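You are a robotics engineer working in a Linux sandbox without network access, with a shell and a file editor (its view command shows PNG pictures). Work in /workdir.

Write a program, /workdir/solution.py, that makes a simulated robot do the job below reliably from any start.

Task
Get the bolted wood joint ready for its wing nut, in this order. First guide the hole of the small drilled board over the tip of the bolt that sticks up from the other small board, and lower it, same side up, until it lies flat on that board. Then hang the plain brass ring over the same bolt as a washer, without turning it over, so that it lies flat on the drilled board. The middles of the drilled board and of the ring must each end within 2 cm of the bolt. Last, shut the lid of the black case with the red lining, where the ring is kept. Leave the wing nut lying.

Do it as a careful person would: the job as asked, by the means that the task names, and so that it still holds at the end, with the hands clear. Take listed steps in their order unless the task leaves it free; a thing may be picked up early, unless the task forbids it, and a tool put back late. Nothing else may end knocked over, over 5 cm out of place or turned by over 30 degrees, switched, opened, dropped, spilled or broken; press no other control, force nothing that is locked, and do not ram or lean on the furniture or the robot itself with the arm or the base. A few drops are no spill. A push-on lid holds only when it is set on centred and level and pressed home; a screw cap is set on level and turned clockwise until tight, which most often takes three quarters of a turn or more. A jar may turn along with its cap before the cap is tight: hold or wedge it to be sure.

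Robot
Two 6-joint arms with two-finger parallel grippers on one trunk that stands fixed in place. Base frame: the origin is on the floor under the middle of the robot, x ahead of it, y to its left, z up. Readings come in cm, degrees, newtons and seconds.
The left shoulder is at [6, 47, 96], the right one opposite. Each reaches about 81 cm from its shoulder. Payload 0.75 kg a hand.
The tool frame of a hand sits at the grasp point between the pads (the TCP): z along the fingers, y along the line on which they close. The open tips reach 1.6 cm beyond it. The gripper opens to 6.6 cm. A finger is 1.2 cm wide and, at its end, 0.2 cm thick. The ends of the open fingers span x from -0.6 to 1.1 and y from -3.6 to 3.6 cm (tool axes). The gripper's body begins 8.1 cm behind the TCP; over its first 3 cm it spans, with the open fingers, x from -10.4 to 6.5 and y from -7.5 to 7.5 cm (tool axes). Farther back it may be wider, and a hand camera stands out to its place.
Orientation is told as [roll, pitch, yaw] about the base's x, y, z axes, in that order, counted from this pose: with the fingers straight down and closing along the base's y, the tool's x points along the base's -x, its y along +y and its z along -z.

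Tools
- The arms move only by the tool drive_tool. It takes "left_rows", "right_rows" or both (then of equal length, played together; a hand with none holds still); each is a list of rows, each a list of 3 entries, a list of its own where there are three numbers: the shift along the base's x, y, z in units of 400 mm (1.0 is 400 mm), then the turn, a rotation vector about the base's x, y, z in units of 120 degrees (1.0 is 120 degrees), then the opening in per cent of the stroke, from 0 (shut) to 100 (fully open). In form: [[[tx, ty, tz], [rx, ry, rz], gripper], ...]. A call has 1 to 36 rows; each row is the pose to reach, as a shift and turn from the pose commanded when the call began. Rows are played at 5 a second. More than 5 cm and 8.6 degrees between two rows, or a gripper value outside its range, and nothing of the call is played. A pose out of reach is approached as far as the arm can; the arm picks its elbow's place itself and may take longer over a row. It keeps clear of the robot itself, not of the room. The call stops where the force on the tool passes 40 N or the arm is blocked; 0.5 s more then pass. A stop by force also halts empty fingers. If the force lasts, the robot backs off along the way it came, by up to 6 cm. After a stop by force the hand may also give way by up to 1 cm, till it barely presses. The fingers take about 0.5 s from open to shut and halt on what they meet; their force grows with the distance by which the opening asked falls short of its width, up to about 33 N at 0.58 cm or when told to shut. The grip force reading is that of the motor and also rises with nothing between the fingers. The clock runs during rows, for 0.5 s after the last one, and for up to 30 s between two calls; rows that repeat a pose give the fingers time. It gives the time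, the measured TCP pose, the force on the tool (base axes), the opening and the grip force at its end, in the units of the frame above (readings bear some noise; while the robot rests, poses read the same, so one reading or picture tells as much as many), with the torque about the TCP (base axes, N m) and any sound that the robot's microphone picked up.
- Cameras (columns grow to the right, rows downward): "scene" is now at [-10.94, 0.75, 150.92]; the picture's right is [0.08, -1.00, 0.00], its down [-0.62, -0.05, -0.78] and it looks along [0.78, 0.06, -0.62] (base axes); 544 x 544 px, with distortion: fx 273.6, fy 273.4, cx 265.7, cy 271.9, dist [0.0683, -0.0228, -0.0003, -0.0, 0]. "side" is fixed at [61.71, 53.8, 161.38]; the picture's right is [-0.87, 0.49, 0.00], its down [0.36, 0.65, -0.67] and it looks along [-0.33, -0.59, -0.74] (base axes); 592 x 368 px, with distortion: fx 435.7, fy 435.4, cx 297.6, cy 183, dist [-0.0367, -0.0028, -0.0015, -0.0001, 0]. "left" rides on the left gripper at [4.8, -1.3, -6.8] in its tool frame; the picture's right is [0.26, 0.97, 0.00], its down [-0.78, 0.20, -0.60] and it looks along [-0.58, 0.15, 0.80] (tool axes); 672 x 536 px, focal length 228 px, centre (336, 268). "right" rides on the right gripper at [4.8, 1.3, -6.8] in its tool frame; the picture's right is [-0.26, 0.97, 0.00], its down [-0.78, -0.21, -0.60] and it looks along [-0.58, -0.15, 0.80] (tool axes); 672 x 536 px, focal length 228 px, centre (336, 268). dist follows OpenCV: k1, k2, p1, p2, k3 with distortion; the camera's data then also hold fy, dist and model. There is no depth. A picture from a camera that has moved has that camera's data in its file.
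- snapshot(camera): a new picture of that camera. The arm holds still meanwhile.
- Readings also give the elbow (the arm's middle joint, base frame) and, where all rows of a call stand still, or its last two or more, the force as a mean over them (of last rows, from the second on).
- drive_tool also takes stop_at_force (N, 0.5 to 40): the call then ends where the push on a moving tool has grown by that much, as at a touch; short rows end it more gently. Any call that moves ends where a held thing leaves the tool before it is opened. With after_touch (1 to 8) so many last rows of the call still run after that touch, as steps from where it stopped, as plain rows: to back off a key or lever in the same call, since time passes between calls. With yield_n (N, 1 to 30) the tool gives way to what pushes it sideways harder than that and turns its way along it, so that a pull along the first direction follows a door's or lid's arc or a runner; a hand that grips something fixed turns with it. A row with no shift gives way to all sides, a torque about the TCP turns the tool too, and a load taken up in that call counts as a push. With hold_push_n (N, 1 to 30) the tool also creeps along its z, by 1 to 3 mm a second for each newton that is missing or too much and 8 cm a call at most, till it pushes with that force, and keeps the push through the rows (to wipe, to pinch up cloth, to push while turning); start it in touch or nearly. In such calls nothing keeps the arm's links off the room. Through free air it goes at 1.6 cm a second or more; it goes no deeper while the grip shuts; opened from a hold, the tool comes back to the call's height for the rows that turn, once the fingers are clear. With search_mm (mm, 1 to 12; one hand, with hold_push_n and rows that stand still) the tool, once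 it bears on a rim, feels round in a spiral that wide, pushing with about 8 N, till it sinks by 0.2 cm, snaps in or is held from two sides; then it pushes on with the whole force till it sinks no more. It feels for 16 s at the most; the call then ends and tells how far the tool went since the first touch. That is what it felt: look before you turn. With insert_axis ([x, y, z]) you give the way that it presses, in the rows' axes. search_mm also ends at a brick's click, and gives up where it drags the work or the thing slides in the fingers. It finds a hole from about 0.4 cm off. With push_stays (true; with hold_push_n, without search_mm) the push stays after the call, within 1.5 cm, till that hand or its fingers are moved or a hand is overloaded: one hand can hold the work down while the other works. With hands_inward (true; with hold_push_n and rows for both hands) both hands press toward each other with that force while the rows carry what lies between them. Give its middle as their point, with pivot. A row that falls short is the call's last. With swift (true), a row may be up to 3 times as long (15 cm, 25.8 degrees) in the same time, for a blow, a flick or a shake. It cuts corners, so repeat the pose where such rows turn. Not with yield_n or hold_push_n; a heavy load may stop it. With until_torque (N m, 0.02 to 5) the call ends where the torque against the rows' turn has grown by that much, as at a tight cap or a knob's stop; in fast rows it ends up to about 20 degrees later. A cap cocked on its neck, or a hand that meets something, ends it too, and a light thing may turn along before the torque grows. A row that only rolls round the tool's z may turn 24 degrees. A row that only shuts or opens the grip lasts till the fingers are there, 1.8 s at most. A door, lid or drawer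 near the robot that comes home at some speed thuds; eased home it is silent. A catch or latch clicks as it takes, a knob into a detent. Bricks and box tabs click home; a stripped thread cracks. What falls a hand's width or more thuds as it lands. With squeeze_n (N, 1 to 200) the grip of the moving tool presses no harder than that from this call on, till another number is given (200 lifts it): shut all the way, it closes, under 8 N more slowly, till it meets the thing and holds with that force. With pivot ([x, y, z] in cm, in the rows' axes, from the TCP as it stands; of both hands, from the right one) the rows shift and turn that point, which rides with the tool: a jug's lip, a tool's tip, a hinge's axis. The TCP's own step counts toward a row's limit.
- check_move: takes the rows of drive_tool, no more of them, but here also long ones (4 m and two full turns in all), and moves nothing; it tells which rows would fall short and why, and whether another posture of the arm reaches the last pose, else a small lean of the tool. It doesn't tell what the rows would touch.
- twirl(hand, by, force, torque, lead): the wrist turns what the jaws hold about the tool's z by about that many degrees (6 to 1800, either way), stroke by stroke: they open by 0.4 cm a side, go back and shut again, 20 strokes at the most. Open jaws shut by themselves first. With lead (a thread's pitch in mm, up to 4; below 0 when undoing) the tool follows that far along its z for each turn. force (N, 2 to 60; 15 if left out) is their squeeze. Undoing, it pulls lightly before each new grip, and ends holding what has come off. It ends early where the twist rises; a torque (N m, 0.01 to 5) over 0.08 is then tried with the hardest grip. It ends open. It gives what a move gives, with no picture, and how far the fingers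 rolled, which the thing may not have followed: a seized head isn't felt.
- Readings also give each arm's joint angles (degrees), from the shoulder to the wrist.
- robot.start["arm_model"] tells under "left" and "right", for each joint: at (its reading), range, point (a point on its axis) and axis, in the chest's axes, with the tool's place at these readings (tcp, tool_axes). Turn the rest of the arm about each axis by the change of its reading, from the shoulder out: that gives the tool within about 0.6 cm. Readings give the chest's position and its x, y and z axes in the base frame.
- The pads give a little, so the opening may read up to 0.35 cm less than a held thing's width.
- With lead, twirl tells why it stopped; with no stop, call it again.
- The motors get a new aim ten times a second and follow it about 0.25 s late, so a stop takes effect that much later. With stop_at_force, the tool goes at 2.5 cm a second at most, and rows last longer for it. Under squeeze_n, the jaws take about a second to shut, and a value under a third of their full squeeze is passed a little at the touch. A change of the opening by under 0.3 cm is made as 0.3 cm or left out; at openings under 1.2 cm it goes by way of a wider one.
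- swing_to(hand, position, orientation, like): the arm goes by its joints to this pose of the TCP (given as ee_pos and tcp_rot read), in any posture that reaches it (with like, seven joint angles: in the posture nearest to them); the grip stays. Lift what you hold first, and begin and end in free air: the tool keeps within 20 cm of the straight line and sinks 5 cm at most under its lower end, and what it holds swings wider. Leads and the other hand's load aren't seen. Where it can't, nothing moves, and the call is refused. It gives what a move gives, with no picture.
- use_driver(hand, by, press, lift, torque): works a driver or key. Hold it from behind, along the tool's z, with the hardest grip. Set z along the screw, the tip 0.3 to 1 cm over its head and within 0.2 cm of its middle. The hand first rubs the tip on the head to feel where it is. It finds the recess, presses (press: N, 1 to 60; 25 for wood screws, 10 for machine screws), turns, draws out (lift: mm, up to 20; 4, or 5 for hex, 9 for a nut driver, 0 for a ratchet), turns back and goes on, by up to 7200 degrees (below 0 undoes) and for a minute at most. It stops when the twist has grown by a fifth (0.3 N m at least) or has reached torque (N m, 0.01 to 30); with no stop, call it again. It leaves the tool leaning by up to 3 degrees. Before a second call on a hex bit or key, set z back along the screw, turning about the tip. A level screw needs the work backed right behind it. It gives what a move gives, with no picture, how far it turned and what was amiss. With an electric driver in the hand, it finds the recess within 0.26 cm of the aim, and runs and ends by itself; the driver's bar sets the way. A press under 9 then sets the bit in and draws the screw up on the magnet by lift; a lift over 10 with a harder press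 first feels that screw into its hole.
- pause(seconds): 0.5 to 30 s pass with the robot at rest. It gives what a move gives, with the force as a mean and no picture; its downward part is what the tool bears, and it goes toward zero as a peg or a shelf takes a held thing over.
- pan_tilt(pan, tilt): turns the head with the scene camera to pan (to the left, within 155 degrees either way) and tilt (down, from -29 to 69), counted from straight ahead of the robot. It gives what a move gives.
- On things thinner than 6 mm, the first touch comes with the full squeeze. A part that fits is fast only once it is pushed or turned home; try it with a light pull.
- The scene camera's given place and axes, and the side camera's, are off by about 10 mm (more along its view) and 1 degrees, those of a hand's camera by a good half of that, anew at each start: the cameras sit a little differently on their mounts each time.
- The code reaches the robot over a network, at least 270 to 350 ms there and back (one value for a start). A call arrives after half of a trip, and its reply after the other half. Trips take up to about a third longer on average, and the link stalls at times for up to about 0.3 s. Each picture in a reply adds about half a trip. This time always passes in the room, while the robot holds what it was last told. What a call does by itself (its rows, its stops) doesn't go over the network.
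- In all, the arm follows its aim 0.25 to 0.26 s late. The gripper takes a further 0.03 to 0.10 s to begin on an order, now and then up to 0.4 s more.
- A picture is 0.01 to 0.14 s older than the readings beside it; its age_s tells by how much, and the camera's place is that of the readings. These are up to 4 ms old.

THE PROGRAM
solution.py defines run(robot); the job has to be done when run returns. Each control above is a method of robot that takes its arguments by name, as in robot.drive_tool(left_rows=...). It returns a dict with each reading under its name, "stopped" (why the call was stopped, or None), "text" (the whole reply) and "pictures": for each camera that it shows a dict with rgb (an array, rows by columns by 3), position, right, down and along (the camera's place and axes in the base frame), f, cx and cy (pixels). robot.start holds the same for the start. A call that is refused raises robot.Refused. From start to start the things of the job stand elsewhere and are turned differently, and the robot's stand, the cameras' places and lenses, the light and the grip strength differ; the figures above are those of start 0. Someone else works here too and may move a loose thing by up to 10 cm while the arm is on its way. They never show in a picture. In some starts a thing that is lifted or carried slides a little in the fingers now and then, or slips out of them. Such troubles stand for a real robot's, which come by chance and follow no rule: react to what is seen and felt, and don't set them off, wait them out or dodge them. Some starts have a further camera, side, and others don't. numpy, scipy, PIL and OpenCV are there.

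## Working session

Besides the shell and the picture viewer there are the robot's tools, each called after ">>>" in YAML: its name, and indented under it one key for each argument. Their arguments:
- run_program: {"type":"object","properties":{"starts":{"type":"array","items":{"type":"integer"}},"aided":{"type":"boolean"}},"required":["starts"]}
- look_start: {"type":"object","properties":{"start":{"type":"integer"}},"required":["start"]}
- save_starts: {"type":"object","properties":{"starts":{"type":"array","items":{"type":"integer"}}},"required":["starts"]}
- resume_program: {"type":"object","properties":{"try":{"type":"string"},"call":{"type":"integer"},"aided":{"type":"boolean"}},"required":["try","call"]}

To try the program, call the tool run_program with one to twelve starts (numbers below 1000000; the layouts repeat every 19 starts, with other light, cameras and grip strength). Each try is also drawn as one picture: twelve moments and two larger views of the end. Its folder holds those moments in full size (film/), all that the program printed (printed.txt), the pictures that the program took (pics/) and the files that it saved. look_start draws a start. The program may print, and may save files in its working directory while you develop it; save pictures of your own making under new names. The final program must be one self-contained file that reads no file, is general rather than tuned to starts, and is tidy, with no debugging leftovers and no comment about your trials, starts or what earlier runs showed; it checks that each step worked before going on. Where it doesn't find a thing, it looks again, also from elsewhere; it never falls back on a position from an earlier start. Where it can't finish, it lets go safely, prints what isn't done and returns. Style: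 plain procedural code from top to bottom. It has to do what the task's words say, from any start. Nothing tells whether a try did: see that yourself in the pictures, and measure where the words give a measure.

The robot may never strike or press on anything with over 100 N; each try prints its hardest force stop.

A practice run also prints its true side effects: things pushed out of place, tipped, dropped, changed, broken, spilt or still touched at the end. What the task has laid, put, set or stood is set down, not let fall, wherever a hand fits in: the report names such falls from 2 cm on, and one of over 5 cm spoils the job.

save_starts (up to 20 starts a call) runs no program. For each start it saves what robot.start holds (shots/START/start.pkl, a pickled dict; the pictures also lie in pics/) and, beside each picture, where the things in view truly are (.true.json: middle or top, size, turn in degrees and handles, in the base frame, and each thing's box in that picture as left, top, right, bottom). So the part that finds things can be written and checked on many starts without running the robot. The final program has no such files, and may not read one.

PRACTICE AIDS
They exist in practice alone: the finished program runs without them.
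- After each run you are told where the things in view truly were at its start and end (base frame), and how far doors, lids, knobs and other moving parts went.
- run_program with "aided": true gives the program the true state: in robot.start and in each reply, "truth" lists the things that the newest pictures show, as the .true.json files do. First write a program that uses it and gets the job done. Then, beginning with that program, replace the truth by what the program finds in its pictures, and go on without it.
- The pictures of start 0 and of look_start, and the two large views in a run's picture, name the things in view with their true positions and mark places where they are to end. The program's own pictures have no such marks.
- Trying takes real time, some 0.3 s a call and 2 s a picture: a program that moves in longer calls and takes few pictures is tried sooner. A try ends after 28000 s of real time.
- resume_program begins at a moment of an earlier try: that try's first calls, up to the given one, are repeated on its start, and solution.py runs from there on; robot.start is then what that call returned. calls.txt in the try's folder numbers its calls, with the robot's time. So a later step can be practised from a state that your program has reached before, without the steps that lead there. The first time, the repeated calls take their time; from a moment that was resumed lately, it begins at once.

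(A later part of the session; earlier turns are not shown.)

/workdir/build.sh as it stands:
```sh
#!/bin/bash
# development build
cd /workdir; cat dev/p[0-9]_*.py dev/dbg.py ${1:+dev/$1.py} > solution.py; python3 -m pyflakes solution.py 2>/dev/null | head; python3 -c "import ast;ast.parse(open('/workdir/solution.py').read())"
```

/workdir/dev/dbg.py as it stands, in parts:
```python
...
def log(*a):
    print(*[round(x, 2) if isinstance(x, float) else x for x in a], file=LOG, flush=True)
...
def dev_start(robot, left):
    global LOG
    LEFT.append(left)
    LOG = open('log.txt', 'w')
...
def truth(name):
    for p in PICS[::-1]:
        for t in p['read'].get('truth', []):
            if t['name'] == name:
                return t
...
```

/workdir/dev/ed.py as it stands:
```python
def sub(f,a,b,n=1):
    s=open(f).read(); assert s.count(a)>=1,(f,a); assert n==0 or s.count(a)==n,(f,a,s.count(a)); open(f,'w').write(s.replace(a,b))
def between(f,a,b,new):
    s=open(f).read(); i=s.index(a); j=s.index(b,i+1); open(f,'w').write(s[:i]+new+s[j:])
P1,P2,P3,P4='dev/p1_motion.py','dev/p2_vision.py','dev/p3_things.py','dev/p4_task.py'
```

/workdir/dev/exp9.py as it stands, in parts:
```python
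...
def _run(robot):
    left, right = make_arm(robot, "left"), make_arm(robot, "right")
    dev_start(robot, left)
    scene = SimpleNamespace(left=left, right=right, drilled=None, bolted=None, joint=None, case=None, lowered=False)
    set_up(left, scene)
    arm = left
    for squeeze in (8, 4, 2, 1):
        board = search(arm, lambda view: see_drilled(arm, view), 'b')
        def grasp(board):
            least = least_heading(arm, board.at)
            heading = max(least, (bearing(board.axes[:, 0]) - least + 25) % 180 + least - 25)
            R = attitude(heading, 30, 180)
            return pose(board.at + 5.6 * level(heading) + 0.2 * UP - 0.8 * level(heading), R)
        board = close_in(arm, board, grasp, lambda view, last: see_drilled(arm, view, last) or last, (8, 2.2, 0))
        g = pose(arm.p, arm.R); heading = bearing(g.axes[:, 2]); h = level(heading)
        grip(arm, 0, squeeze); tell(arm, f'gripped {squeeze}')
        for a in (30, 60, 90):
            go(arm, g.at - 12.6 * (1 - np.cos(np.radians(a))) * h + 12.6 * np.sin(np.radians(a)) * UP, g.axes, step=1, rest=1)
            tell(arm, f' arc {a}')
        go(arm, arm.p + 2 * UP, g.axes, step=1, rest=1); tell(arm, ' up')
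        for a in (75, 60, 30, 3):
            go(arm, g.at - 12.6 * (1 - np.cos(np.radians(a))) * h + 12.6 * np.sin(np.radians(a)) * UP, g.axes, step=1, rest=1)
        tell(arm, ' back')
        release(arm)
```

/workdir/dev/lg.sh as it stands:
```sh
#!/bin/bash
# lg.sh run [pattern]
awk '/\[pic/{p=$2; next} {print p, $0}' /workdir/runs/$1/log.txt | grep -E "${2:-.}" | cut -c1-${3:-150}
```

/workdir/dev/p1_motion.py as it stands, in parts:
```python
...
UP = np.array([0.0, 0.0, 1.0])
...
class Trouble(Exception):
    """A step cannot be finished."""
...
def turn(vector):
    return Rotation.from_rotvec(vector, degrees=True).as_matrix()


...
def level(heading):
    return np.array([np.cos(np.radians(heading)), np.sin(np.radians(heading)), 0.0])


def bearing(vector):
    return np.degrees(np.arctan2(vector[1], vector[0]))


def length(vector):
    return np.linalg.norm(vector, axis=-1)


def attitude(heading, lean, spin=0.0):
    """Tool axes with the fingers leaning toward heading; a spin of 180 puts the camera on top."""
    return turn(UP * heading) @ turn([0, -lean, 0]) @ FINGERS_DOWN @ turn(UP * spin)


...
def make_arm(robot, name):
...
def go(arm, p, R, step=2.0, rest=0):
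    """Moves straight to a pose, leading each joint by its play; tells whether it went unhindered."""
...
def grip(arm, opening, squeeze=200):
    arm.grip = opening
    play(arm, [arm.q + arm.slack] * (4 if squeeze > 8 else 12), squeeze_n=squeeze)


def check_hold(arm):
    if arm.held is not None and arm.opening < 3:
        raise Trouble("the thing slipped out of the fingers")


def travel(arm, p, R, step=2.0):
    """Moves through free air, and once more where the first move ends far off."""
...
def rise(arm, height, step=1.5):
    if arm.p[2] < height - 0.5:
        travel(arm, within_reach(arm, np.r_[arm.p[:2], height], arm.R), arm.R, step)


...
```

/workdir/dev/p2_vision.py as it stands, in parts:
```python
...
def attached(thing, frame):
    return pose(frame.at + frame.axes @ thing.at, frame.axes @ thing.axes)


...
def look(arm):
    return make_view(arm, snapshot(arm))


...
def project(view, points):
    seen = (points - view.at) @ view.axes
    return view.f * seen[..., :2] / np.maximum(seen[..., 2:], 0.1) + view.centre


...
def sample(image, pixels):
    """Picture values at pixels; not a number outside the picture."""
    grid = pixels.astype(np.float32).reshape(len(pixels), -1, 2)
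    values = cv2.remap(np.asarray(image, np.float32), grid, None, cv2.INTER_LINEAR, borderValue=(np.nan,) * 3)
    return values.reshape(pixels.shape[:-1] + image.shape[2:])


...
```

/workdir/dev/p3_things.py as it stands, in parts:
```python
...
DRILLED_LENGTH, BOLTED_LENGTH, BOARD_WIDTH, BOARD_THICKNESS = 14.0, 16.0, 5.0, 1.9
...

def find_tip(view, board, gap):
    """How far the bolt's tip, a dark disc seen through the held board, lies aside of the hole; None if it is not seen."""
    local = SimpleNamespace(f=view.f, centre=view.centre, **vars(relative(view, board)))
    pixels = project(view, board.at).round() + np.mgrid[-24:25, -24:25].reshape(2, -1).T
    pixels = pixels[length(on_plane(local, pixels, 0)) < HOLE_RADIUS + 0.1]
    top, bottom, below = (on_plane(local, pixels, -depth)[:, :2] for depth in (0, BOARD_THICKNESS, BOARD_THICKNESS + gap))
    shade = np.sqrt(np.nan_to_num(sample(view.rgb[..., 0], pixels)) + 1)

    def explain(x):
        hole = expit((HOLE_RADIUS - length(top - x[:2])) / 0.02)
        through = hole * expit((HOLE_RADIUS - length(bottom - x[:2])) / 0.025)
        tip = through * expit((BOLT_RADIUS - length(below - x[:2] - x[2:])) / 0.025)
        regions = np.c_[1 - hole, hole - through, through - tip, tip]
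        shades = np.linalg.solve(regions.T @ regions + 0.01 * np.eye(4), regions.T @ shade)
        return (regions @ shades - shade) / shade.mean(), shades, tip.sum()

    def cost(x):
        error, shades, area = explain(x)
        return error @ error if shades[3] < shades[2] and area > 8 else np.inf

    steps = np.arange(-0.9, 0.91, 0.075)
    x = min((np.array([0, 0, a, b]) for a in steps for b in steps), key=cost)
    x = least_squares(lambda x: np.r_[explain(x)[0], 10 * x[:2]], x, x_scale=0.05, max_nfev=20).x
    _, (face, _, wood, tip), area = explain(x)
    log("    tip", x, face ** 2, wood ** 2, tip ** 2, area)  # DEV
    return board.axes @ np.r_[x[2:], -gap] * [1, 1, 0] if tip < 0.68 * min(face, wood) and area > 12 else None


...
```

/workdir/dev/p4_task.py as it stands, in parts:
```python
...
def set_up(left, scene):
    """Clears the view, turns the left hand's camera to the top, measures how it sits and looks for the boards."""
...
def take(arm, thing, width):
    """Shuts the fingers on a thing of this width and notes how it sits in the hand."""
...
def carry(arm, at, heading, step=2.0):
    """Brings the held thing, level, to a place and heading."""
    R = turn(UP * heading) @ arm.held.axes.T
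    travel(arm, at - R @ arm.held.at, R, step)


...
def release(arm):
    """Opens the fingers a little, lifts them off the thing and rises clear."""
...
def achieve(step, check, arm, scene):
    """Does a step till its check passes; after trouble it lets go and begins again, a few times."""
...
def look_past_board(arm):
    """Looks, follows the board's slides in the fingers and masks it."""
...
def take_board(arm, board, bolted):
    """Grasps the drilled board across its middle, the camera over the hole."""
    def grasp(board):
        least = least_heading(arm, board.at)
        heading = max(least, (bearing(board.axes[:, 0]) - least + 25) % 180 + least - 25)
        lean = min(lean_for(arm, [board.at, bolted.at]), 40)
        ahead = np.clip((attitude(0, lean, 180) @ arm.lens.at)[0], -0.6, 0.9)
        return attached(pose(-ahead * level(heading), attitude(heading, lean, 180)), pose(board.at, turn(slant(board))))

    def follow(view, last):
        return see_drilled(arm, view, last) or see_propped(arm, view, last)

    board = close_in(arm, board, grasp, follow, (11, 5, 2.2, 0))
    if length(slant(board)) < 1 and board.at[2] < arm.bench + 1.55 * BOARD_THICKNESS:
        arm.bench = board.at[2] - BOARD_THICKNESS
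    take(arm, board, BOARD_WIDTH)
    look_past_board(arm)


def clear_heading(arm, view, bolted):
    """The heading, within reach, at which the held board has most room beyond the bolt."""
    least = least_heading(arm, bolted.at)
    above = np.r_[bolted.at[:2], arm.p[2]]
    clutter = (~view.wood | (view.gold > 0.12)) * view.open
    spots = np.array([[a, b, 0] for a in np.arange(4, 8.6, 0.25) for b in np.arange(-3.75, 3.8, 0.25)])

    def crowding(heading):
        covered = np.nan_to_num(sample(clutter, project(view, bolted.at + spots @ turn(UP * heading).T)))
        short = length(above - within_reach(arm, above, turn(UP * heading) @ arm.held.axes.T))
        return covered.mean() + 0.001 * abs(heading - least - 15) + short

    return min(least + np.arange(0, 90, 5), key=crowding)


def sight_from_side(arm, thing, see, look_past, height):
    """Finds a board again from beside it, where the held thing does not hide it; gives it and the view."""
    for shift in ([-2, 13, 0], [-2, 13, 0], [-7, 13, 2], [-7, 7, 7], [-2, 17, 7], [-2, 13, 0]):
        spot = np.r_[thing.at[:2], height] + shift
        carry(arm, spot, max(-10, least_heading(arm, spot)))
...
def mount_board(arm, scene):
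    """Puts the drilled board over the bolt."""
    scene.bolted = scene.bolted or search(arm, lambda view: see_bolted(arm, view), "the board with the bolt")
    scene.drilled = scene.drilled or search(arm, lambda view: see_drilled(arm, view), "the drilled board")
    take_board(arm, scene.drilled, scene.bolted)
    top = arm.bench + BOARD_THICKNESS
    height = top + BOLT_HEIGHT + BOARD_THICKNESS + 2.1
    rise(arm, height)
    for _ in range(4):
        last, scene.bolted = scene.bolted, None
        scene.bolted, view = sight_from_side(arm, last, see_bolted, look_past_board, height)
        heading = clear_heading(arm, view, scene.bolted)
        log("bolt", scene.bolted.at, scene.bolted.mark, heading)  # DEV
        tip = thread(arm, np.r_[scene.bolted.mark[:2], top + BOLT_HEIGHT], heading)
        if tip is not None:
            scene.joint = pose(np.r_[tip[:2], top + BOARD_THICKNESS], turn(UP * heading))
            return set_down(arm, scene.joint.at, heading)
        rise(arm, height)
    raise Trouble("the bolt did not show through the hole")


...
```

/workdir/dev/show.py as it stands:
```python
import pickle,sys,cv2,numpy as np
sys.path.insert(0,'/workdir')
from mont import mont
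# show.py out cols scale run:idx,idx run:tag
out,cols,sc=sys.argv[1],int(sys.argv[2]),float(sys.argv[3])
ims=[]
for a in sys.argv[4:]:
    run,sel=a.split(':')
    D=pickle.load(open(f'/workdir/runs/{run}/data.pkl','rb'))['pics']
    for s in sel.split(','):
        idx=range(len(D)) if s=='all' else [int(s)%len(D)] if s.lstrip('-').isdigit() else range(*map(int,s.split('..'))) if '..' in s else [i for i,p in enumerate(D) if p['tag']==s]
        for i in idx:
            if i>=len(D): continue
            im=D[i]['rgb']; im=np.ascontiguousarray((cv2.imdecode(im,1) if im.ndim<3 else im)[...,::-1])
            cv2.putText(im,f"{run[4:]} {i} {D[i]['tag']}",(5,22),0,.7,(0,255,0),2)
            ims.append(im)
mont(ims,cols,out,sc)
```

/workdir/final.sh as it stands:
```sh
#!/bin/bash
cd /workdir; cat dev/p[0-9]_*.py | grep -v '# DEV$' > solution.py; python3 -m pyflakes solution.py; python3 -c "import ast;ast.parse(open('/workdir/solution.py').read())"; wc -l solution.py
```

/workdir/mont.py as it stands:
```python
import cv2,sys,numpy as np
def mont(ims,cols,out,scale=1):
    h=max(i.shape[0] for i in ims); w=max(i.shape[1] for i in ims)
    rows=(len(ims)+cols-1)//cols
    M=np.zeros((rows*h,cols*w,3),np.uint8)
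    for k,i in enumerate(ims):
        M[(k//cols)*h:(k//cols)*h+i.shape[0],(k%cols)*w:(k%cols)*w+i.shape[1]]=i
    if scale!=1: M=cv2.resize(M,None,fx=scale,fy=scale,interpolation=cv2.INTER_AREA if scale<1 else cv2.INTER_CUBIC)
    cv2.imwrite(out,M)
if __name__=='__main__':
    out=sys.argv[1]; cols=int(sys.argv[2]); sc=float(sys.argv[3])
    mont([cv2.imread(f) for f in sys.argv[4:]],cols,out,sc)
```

View /workdir/v/a.png

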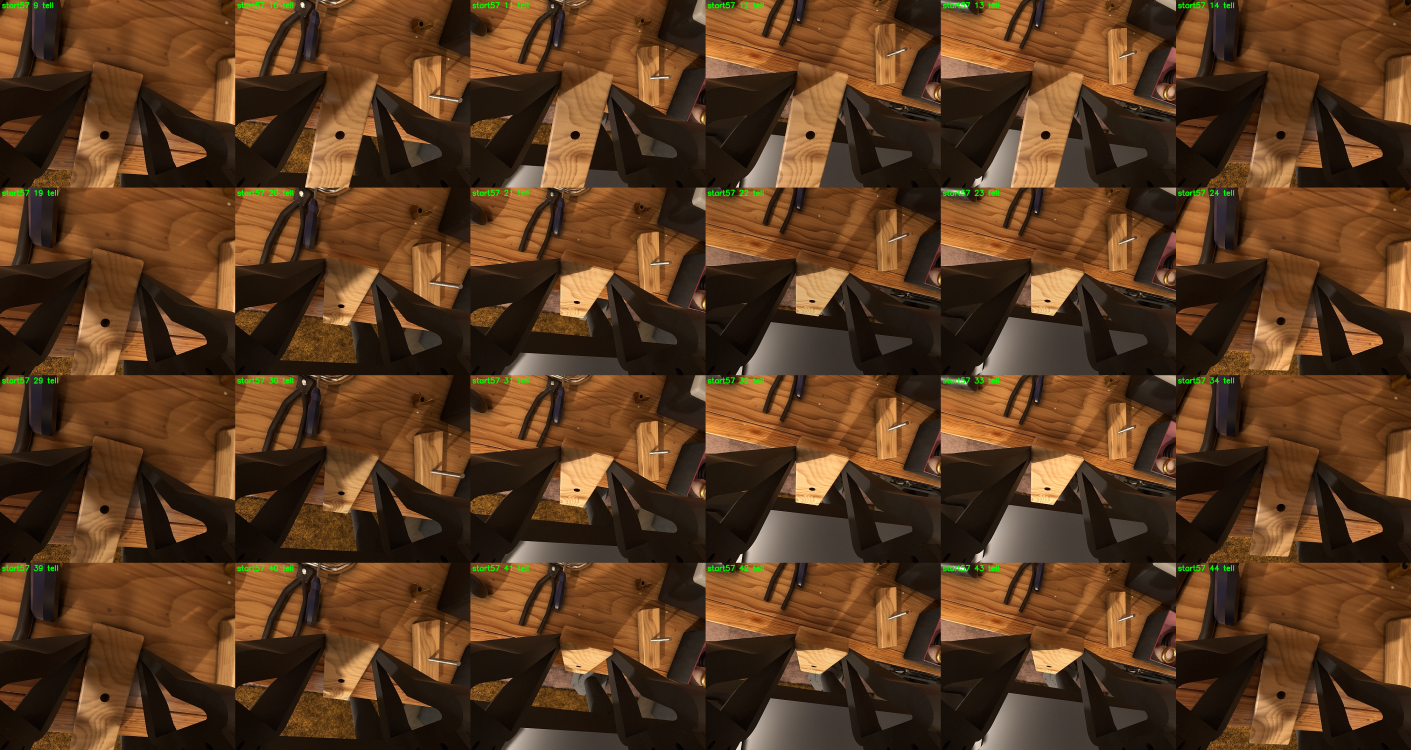

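```bash
cd /workdir; python3 - <<'E'
import sys; sys.path.insert(0,'dev')
from ed import *
sub(P3,'''def find_tip(view, board, gap):''','''def grain_of(view, board):
    """A map of the fine grain round the hole of the drilled board's top."""
    spots = np.mgrid[-6.5:6.55:0.1, -2.1:2.15:0.1, 0:1].T[0]
    grey = sample(np.log(view.rgb.sum(2) + 10), project(view, board.at + spots @ board.axes.T))
    grain = cv2.GaussianBlur(grey, (0, 0), 0.7) - cv2.GaussianBlur(grey, (0, 0), 2)
    return np.nan_to_num(np.clip(grain, -0.03, 0.03)) * (length(spots) > 1)


def same_face(first, second):
    """Whether two maps of grain show the same face, either way round."""
    inner = second[3:-3, 3:-3]
    log("  face", [float(cv2.matchTemplate(first, each, cv2.TM_CCOEFF_NORMED).max()) for each in (inner, inner[::-1, ::-1])])  # DEV
    return any(cv2.matchTemplate(first, each, cv2.TM_CCOEFF_NORMED).max() > 0.45 for each in (inner, inner[::-1, ::-1]))


def find_tip(view, board, gap):''')
sub(P4,'''    """Grasps the drilled board across its middle, the camera over the hole."""''','''    """Grasps the drilled board across its middle, the camera over the hole; gives the grain of its top."""''')
sub(P4,'''    take(arm, board, BOARD_WIDTH)
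    look_past_board(arm)
''','''    take(arm, board, BOARD_WIDTH)
    view = look_past_board(arm)
    return grain_of(view, attached(arm.held, view.hand))


def turn_over(arm):
    """Lifts the grasped board lightly by its far end so that it swings down, stands it up and lays it over backward."""
    heading, R = bearing(arm.R[:, 2]), arm.R
    end = arm.p + R @ arm.held.at + 4.8 * level(heading)
    release(arm)
    travel(arm, end + 4 * UP, R)
    travel(arm, end, R, step=0.6)
    grip(arm, 0, squeeze=1)
    look(arm); log("  end", arm.opening, truth("drilled board"))  # DEV
    foot = np.r_[end[:2], arm.bench] + level(heading)
    travel(arm, foot + 14.5 * UP, R, step=1.0)
    travel(arm, foot + 14.5 * UP, attitude(heading, 75, 180))
    look(arm); log("  hung", arm.p, truth("drilled board"))  # DEV
    for angle in (0, 15, 35, 60, 82):
        spoke = turn(-angle * level(heading + 90)) @ UP
        go(arm, foot + 11.4 * spoke, attitude(heading, 25 + 50 * spoke[2], 180), step=0.8, rest=1)
        look(arm); log("  over", angle, arm.p, truth("drilled board"))  # DEV
''')
sub(P4,'''    take_board(arm, scene.drilled, scene.bolted)
''','''    face = take_board(arm, scene.drilled, scene.bolted)
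    scene.face = face if scene.face is None else scene.face
    if not same_face(scene.face, face):
        turn_over(arm)
        raise Trouble("the drilled board had fallen on its other face")
''')
sub(P4,'''    scene = SimpleNamespace(left=left, right=right, drilled=None, bolted=None, joint=None, case=None, lowered=False)''',
'''    scene = SimpleNamespace(left=left, right=right, drilled=None, face=None, bolted=None, joint=None, case=None, lowered=False)''')
E
cat > dev/exp10.py <<'E'


_same = same_face
FORCED = []
def same_face(a, b):
    if not FORCED:
        FORCED.append(1); return False
    return _same(a, b)
def hang_ring(arm, scene): raise SystemExit
def _run(robot):
    del FORCED[:]
    left, right = make_arm(robot, "left"), make_arm(robot, "right")
    dev_start(robot, left)
    scene = SimpleNamespace(left=left, right=right, drilled=None, face=None, bolted=None, joint=None, case=None, lowered=False)
    set_up(left, scene)
    achieve(mount_board, check_board, left, scene)
E
./build.sh exp10
```

```text
(no output)
```

>>> run_program:
  starts: [57,66]
  aided: true

```text
start 57: the program ran to its end; ended at 188 s after 117 calls; force stops 0; side effects: none; picture: runs/021_start57/film.png
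truly, at the start (base frame, cm): drilled board middle [39.1, 24.4, 80.9], turned -90.0 degrees; board with bolt middle [44.4, 6.4, 83.1], turned 22.0 degrees; brass ring middle [37.9, -10.3, 85.4], turned -90.0 degrees; red-lined case lid middle [52.7, -15.4, 92.2], turned to 104.0 degrees (shut 0.0, open 104.0); cleaner spray trigger middle [41.7, -30.1, 102.6], turned to -0.0 degrees (shut 0.0, open 22.0); weed control spray trigger middle [50.9, -29.5, 102.6], turned to -0.0 degrees (shut 0.0, open 22.0); buffing pad middle [37.9, -10.3, 82.9], turned -90.0 degrees; cleaner spray bottle middle [39.3, -32.8, 93.5], turned -132.0 degrees; red-lined case middle [42.0, -14.8, 82.5], turned -93.0 degrees; coiled black cable middle [43.8, -18.4, 81.6]; weed control spray bottle middle [48.5, -32.2, 93.5], turned -132.0 degrees; wing nut middle [57.0, 13.0, 81.0], turned -90.0 degrees; small screwdriver middle [52.7, 31.2, 82.0], turned -2.0 degrees; glue bottle cap middle [30.8, -48.3, 91.1], turned -150.0 degrees; pliers handle middle [48.7, 33.6, 80.4], turned to 0.0 degrees (shut 0.0, open 30.0); smoked plastic case lid middle [69.9, -12.2, 104.3], turned to -0.0 degrees (shut 0.0, open 100.0)
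truly, at the end (base frame, cm): drilled board middle [44.5, 6.5, 82.8], turned -110.0 degrees; board with bolt middle [44.5, 6.6, 83.1], turned 22.0 degrees; brass ring middle [37.9, -10.3, 85.4], turned -90.0 degrees; red-lined case lid middle [52.7, -15.4, 92.2], turned to 104.0 degrees (shut 0.0, open 104.0); buffing pad middle [37.9, -10.3, 82.9], turned -90.0 degrees; wing nut middle [57.0, 13.0, 81.0], turned -90.0 degrees; cleaner spray trigger middle [41.7, -30.1, 102.6], turned to -0.0 degrees (shut 0.0, open 22.0); red-lined case middle [42.0, -14.8, 82.5], turned -93.0 degrees; small screwdriver middle [52.7, 31.2, 82.0], turned -2.0 degrees; coiled black cable middle [43.8, -18.4, 81.6]; pliers handle middle [48.7, 33.6, 80.4], turned to 0.0 degrees (shut 0.0, open 30.0); bent chrome tube middle [57.7, 30.3, 81.1], turned -106.0 degrees; cleaner spray bottle middle [39.3, -32.8, 93.5], turned -132.0 degrees; weed control spray trigger middle [50.9, -29.5, 102.6], turned to -0.0 degrees (shut 0.0, open 22.0); pliers middle [48.5, 35.5, 80.4], turned -12.0 degrees; glue bottle cap middle [30.8, -48.3, 91.1], turned -150.0 degrees
truly, parts that move: red-lined case lid turns from 0 (shut) to 104 (open) degrees: 104 at the start, 104 to 104 on the way, 104 at the end; cleaner spray trigger turns from 0 (shut) to 22 (open) degrees: -0 at the start, -0 to -0 on the way, -0 at the end; weed control spray trigger turns from 0 (shut) to 22 (open) degrees: -0 at the start, -0 to -0 on the way, -0 at the end; pliers handle turns from 0 (shut) to 30 (open) degrees: 0 at the start, 0 to 0 on the way, 0 at the end; smoked plastic case lid turns from 0 (shut) to 100 (open) degrees: -0 at the start, -0 to -0 on the way, -0 at the end; oilstone box lid turns from 0 (shut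) to 108 (open) degrees: 108 at the start, 108 to 108 on the way, 108 at the end
mount_board: the drilled board had fallen on its other face
check_board: the drilled board is not on the bolt
mount_board: the drilled board had fallen on its other face
check_board: the drilled board is not on the bolt

start 66: the program ran to its end; ended at 120 s after 73 calls; force stops 0; side effects: none; picture: runs/021_start66/film.png
truly, at the start (base frame, cm): drilled board middle [55.5, 15.3, 80.9], turned -90.0 degrees; board with bolt middle [46.2, 0.6, 83.1], turned 58.0 degrees; brass ring middle [42.9, -15.3, 85.4], turned -90.0 degrees; red-lined case lid middle [57.7, -20.4, 92.2], turned to 104.0 degrees (shut 0.0, open 104.0); cleaner spray trigger middle [46.7, -35.1, 102.6], turned to -0.0 degrees (shut 0.0, open 22.0); weed control spray trigger middle [55.9, -34.5, 102.6], turned to -0.0 degrees (shut 0.0, open 22.0); cleaner spray bottle middle [44.3, -37.8, 93.5], turned -132.0 degrees; buffing pad middle [42.9, -15.3, 82.9], turned -90.0 degrees; weed control spray bottle middle [53.5, -37.2, 93.5], turned -132.0 degrees; red-lined case middle [47.0, -19.8, 82.5], turned -93.0 degrees; coiled black cable middle [48.8, -23.4, 81.6]; glue bottle cap middle [35.8, -53.3, 91.1], turned -150.0 degrees; glue bottle middle [35.8, -53.3, 86.2], turned -150.0 degrees; putty tin middle [46.3, -58.5, 90.8], turned -150.0 degrees; steel rod middle [50.3, -61.2, 97.2], turned 2.0 degrees; small screwdriver middle [57.7, 26.2, 82.0], turned -2.0 degrees
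truly, at the end (base frame, cm): drilled board middle [46.3, 0.6, 82.8], turned -112.0 degrees; board with bolt middle [46.2, 0.6, 83.1], turned 59.0 degrees; brass ring middle [42.9, -15.3, 85.4], turned -90.0 degrees; red-lined case lid middle [57.7, -20.4, 92.2], turned to 104.0 degrees (shut 0.0, open 104.0); buffing pad middle [42.9, -15.3, 82.9], turned -90.0 degrees; wing nut middle [62.0, 8.0, 81.0], turned -90.0 degrees; red-lined case middle [47.0, -19.8, 82.5], turned -93.0 degrees; small screwdriver middle [57.7, 26.2, 82.0], turned -2.0 degrees; coiled black cable middle [48.8, -23.4, 81.6]; cleaner spray trigger middle [46.7, -35.1, 102.6], turned to -0.0 degrees (shut 0.0, open 22.0); pliers handle middle [53.7, 28.6, 80.4], turned to 0.0 degrees (shut 0.0, open 30.0); bent chrome tube middle [62.6, 25.3, 81.1], turned -106.0 degrees; pliers middle [53.5, 30.5, 80.4], turned -12.0 degrees; cleaner spray bottle middle [44.3, -37.8, 93.5], turned -132.0 degrees; glue bottle cap middle [35.8, -53.3, 91.1], turned -150.0 degrees; weed control spray trigger middle [55.9, -34.5, 102.6], turned to -0.0 degrees (shut 0.0, open 22.0)
truly, parts that move: red-lined case lid turns from 0 (shut) to 104 (open) degrees: 104 at the start, 104 to 104 on the way, 104 at the end; cleaner spray trigger turns from 0 (shut) to 22 (open) degrees: -0 at the start, -0 to -0 on the way, -0 at the end; weed control spray trigger turns from 0 (shut) to 22 (open) degrees: -0 at the start, -0 to -0 on the way, -0 at the end; pliers handle turns from 0 (shut) to 30 (open) degrees: 0 at the start, 0 to 0 on the way, 0 at the end; oilstone box lid turns from 0 (shut) to 108 (open) degrees: 108 at the start, 108 to 108 on the way, 108 at the end; parts organiser lid turns from 0 (shut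) to 92 (open) degrees: -0 at the start, -0 to -0 on the way, -0 at the end; smoked plastic case lid turns from 0 (shut) to 100 (open) degrees: -0 at the start, -0 to -0 on the way, -0 at the end
mount_board: the left arm does not reach [66.7, 17.2, 94.1]
check_board: the drilled board is not on the bolt
```

```bash
cd /workdir; ./final.sh >/dev/null 2>&1; for r in 021_start57 021_start66; do dev/lg.sh $r "face|  end|hung|  over|grip|TROUBLE" 250 | sed -e "s/'name': 'drilled board', //; s/'size': \[5.0, 14.0, 1.9\], //; s/'foot_top.*//"; done; python3 dev/show.py v/a.png 7 0.3 021_start57:turn_over 021_start66:turn_over,works
```

```text
10   grip 4.94
12   end 5.0 {'centre': [39.1, 24.4, 80.9], 'yaw': -90.0, 'tilt': 0, 
13   hung [45.17 25.44 94.23] {'centre': [47.0, 24.0, 88.4], 'yaw': -90.0, 'tilt': 97, 
14   over 0 [44.93 25.56 91.32] {'centre': [46.7, 24.0, 87.1], 'yaw': -89.0, 'tilt': 98, 
15   over 15 [41.99 25.28 90.96] {'centre': [44.4, 23.7, 87.0], 'yaw': -89.0, 'tilt': 105, 
16   over 35 [38.37 25.38 89.18] {'centre': [42.1, 23.9, 86.2], 'yaw': -89.0, 'tilt': 127, 
17   over 60 [34.94 25.33 85.35] {'centre': [39.9, 24.1, 83.8], 'yaw': -89.0, 'tilt': 155, 
18   over 82 [33.71 25.35 81.39] {'centre': [39.9, 24.1, 83.8], 'yaw': -89.0, 'tilt': 155, 
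19 TROUBLE mount_board the drilled board had fallen on its other face 79.3 [33.71 25.35 81.39] 5.0  {'centre': [38.7, 24.2, 80.9], 'yaw': -90.0, 'tilt': 180, 
21 TROUBLE check_board the drilled board is not on the bolt 86.9 [33.71 25.15 93.64] 6.59  {'centre': [38.7, 24.2, 80.9], 'yaw': -90.0, 'tilt': 180, 
25   grip 4.96
26   face [0.24036440253257751, 0.02297547087073326]
27   end 5.0 {'centre': [38.7, 24.6, 80.9], 'yaw': -89.0, 'tilt': 180, 
28   hung [44.68 25.62 94.19] {'centre': [45.9, 24.2, 87.5], 'yaw': -90.0, 'tilt': 93, 
29   over 0 [44.67 25.7  91.29] {'centre': [45.7, 24.1, 87.0], 'yaw': -89.0, 'tilt': 92, 
30   over 15 [41.72 25.44 91.09] {'centre': [43.2, 23.9, 87.1], 'yaw': -89.0, 'tilt': 85, 
31   over 35 [38.07 25.39 89.31] {'centre': [40.6, 23.9, 86.7], 'yaw': -89.0, 'tilt': 63, 
32   over 60 [34.62 25.56 85.21] {'centre': [38.4, 24.3, 83.9], 'yaw': -89.0, 'tilt': 25, 
33   over 82 [33.34 25.57 81.38] {'centre': [37.2, 24.5, 80.9], 'yaw': -89.0, 'tilt': 0, 
34 TROUBLE mount_board the drilled board had fallen on its other face 139.1 [33.34 25.57 81.38] 5.0  {'centre': [37.2, 24.5, 80.9], 'yaw': -89.0, 'tilt': 0, 
36 TROUBLE check_board the drilled board is not on the bolt 146.6 [33.28 25.39 93.7 ] 6.59  {'centre': [37.2, 24.5, 80.9], 'yaw': -89.0, 'tilt': 0, 
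40   grip 4.96
41   face [0.8347854614257812, 0.08352978527545929]
10   grip 4.94
12   end 4.99 {'centre': [60.9, 16.6, 80.9], 'yaw': -90.0, 'tilt': 0, 
13 TROUBLE mount_board the left arm does not reach [66.7, 17.2, 94.1] 61.1 [65.84 17.01 81.6 ] 4.99  {'centre': [60.9, 16.6, 80.9], 'yaw': -90.0, 'tilt': 0, 
15 TROUBLE check_board the drilled board is not on the bolt 69.2 [64.82 17.82 93.8 ] 6.6  {'centre': [60.9, 16.6, 80.9], 'yaw': -90.0, 'tilt': 0, 
20   grip 4.95
21   face [0.9139860272407532, 0.0539754182100296]
```

View /workdir/v/a.png

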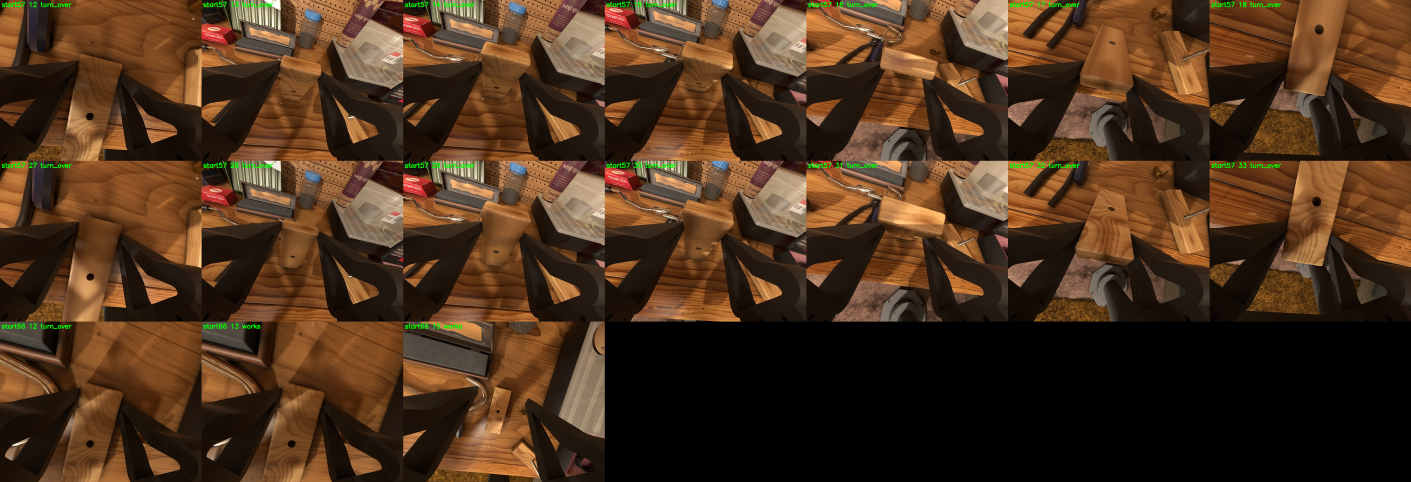

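```bash
cd /workdir; python3 - <<'E'
import sys; sys.path.insert(0,'dev')
from ed import *
between(P4,'''    look(arm); log("  end"''','''

def clear_heading''','''    foot = np.r_[end[:2], arm.bench] + 2 * level(heading)
    rise(arm, arm.bench + 14.5, step=1.0)
    travel(arm, foot + 14.5 * UP, attitude(heading, 75, 180))
    look(arm); log("  hung", arm.p, truth("drilled board"))  # DEV
    for angle in (0, 15, 35, 60, 82):
        spoke = turn(-angle * level(heading + 90)) @ UP
        go(arm, foot + 11.4 * spoke, attitude(heading, 25 + 50 * spoke[2], 180), step=0.8, rest=1)
''')
E
P=runs/019_start61/pics; python3 mont.py v/a.png 4 0.52 $P/080_left.png $P/092_left.png $P/094_left.png $P/098_left.png $P/100_left.png $P/104_left.png $P/105_left.png $P/110_left.png $P/113_left.png $P/118_left.png $P/120_left.png $P/136_left.png; sed -n 68,112p runs/019_start61/calls.txt | tr '\n' ';'
```

```text
68 104.6 s drive_tool;69 106.5 s drive_tool;70 108.5 s drive_tool;71 110.3 s drive_tool;72 112.3 s drive_tool;73 113.6 s drive_tool;74 113.9 s snapshot;75 116.2 s drive_tool;76 116.5 s snapshot;77 119.2 s drive_tool;78 120.5 s drive_tool;79 120.8 s snapshot;80 122.9 s drive_tool;81 123.2 s snapshot;82 126.9 s drive_tool;83 128.1 s drive_tool;84 128.5 s snapshot;85 129.0 s snapshot;86 130.7 s drive_tool;87 134.8 s drive_tool;88 136.1 s drive_tool;89 136.4 s snapshot;90 140.5 s drive_tool;91 141.8 s drive_tool;92 142.1 s snapshot;93 144.2 s drive_tool;94 144.5 s snapshot;95 146.6 s drive_tool;96 146.9 s snapshot;97 148.4 s drive_tool;98 148.7 s snapshot;99 150.8 s drive_tool;100 153.7 s drive_tool;101 155.1 s drive_tool;102 157.6 s drive_tool;103 158.8 s drive_tool;104 159.2 s snapshot;105 160.6 s drive_tool;106 163.7 s drive_tool;107 165.5 s drive_tool;108 167.6 s drive_tool;109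 169.6 s drive_tool;110 171.3 s drive_tool;111 171.7 s snapshot;112 173.7 s drive_tool;
```

View /workdir/v/a.png

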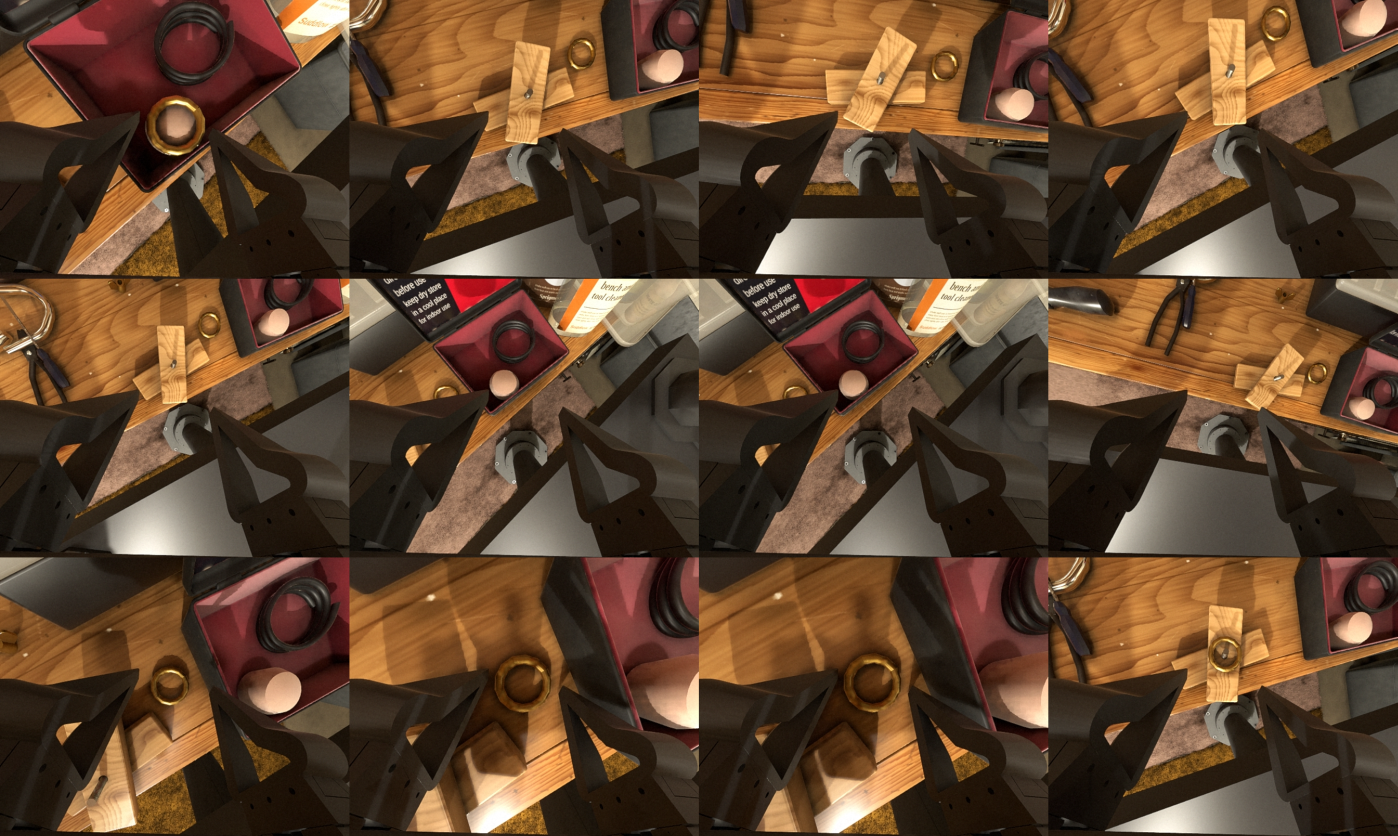

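```bash
cd /workdir; cat > dev/exp11.py <<'E'


_spot = spot_tip
FORCED = []
def spot_tip(arm, guess, heading):
    if not FORCED:
        FORCED.append(1)
        rng = np.random.default_rng(int(abs(arm.robot.start['left_ee_pos'][0] * 1000 + arm.robot.start['pictures']['scene']['f'] * 1000)) + SEED)
        d = rng.uniform(0.3, 8)
        carry(arm, guess + [-0.15 * d, d, BOARD_THICKNESS + 2], heading)
        log("DROP", d)
        grip(arm, 100); grip(arm, 0); check_hold(arm)
    return _spot(arm, guess, heading)
SEED = 0
def _run(robot):
    del FORCED[:]
    left, right = make_arm(robot, "left"), make_arm(robot, "right")
    dev_start(robot, left)
    scene = SimpleNamespace(left=left, right=right, drilled=None, face=None, bolted=None, joint=None, case=None, lowered=False)
    set_up(left, scene)
    print(achieve(mount_board, check_board, left, scene))
    look(left); log("END", truth("drilled board"))
E
./build.sh exp11
```

```text
(no output)
```

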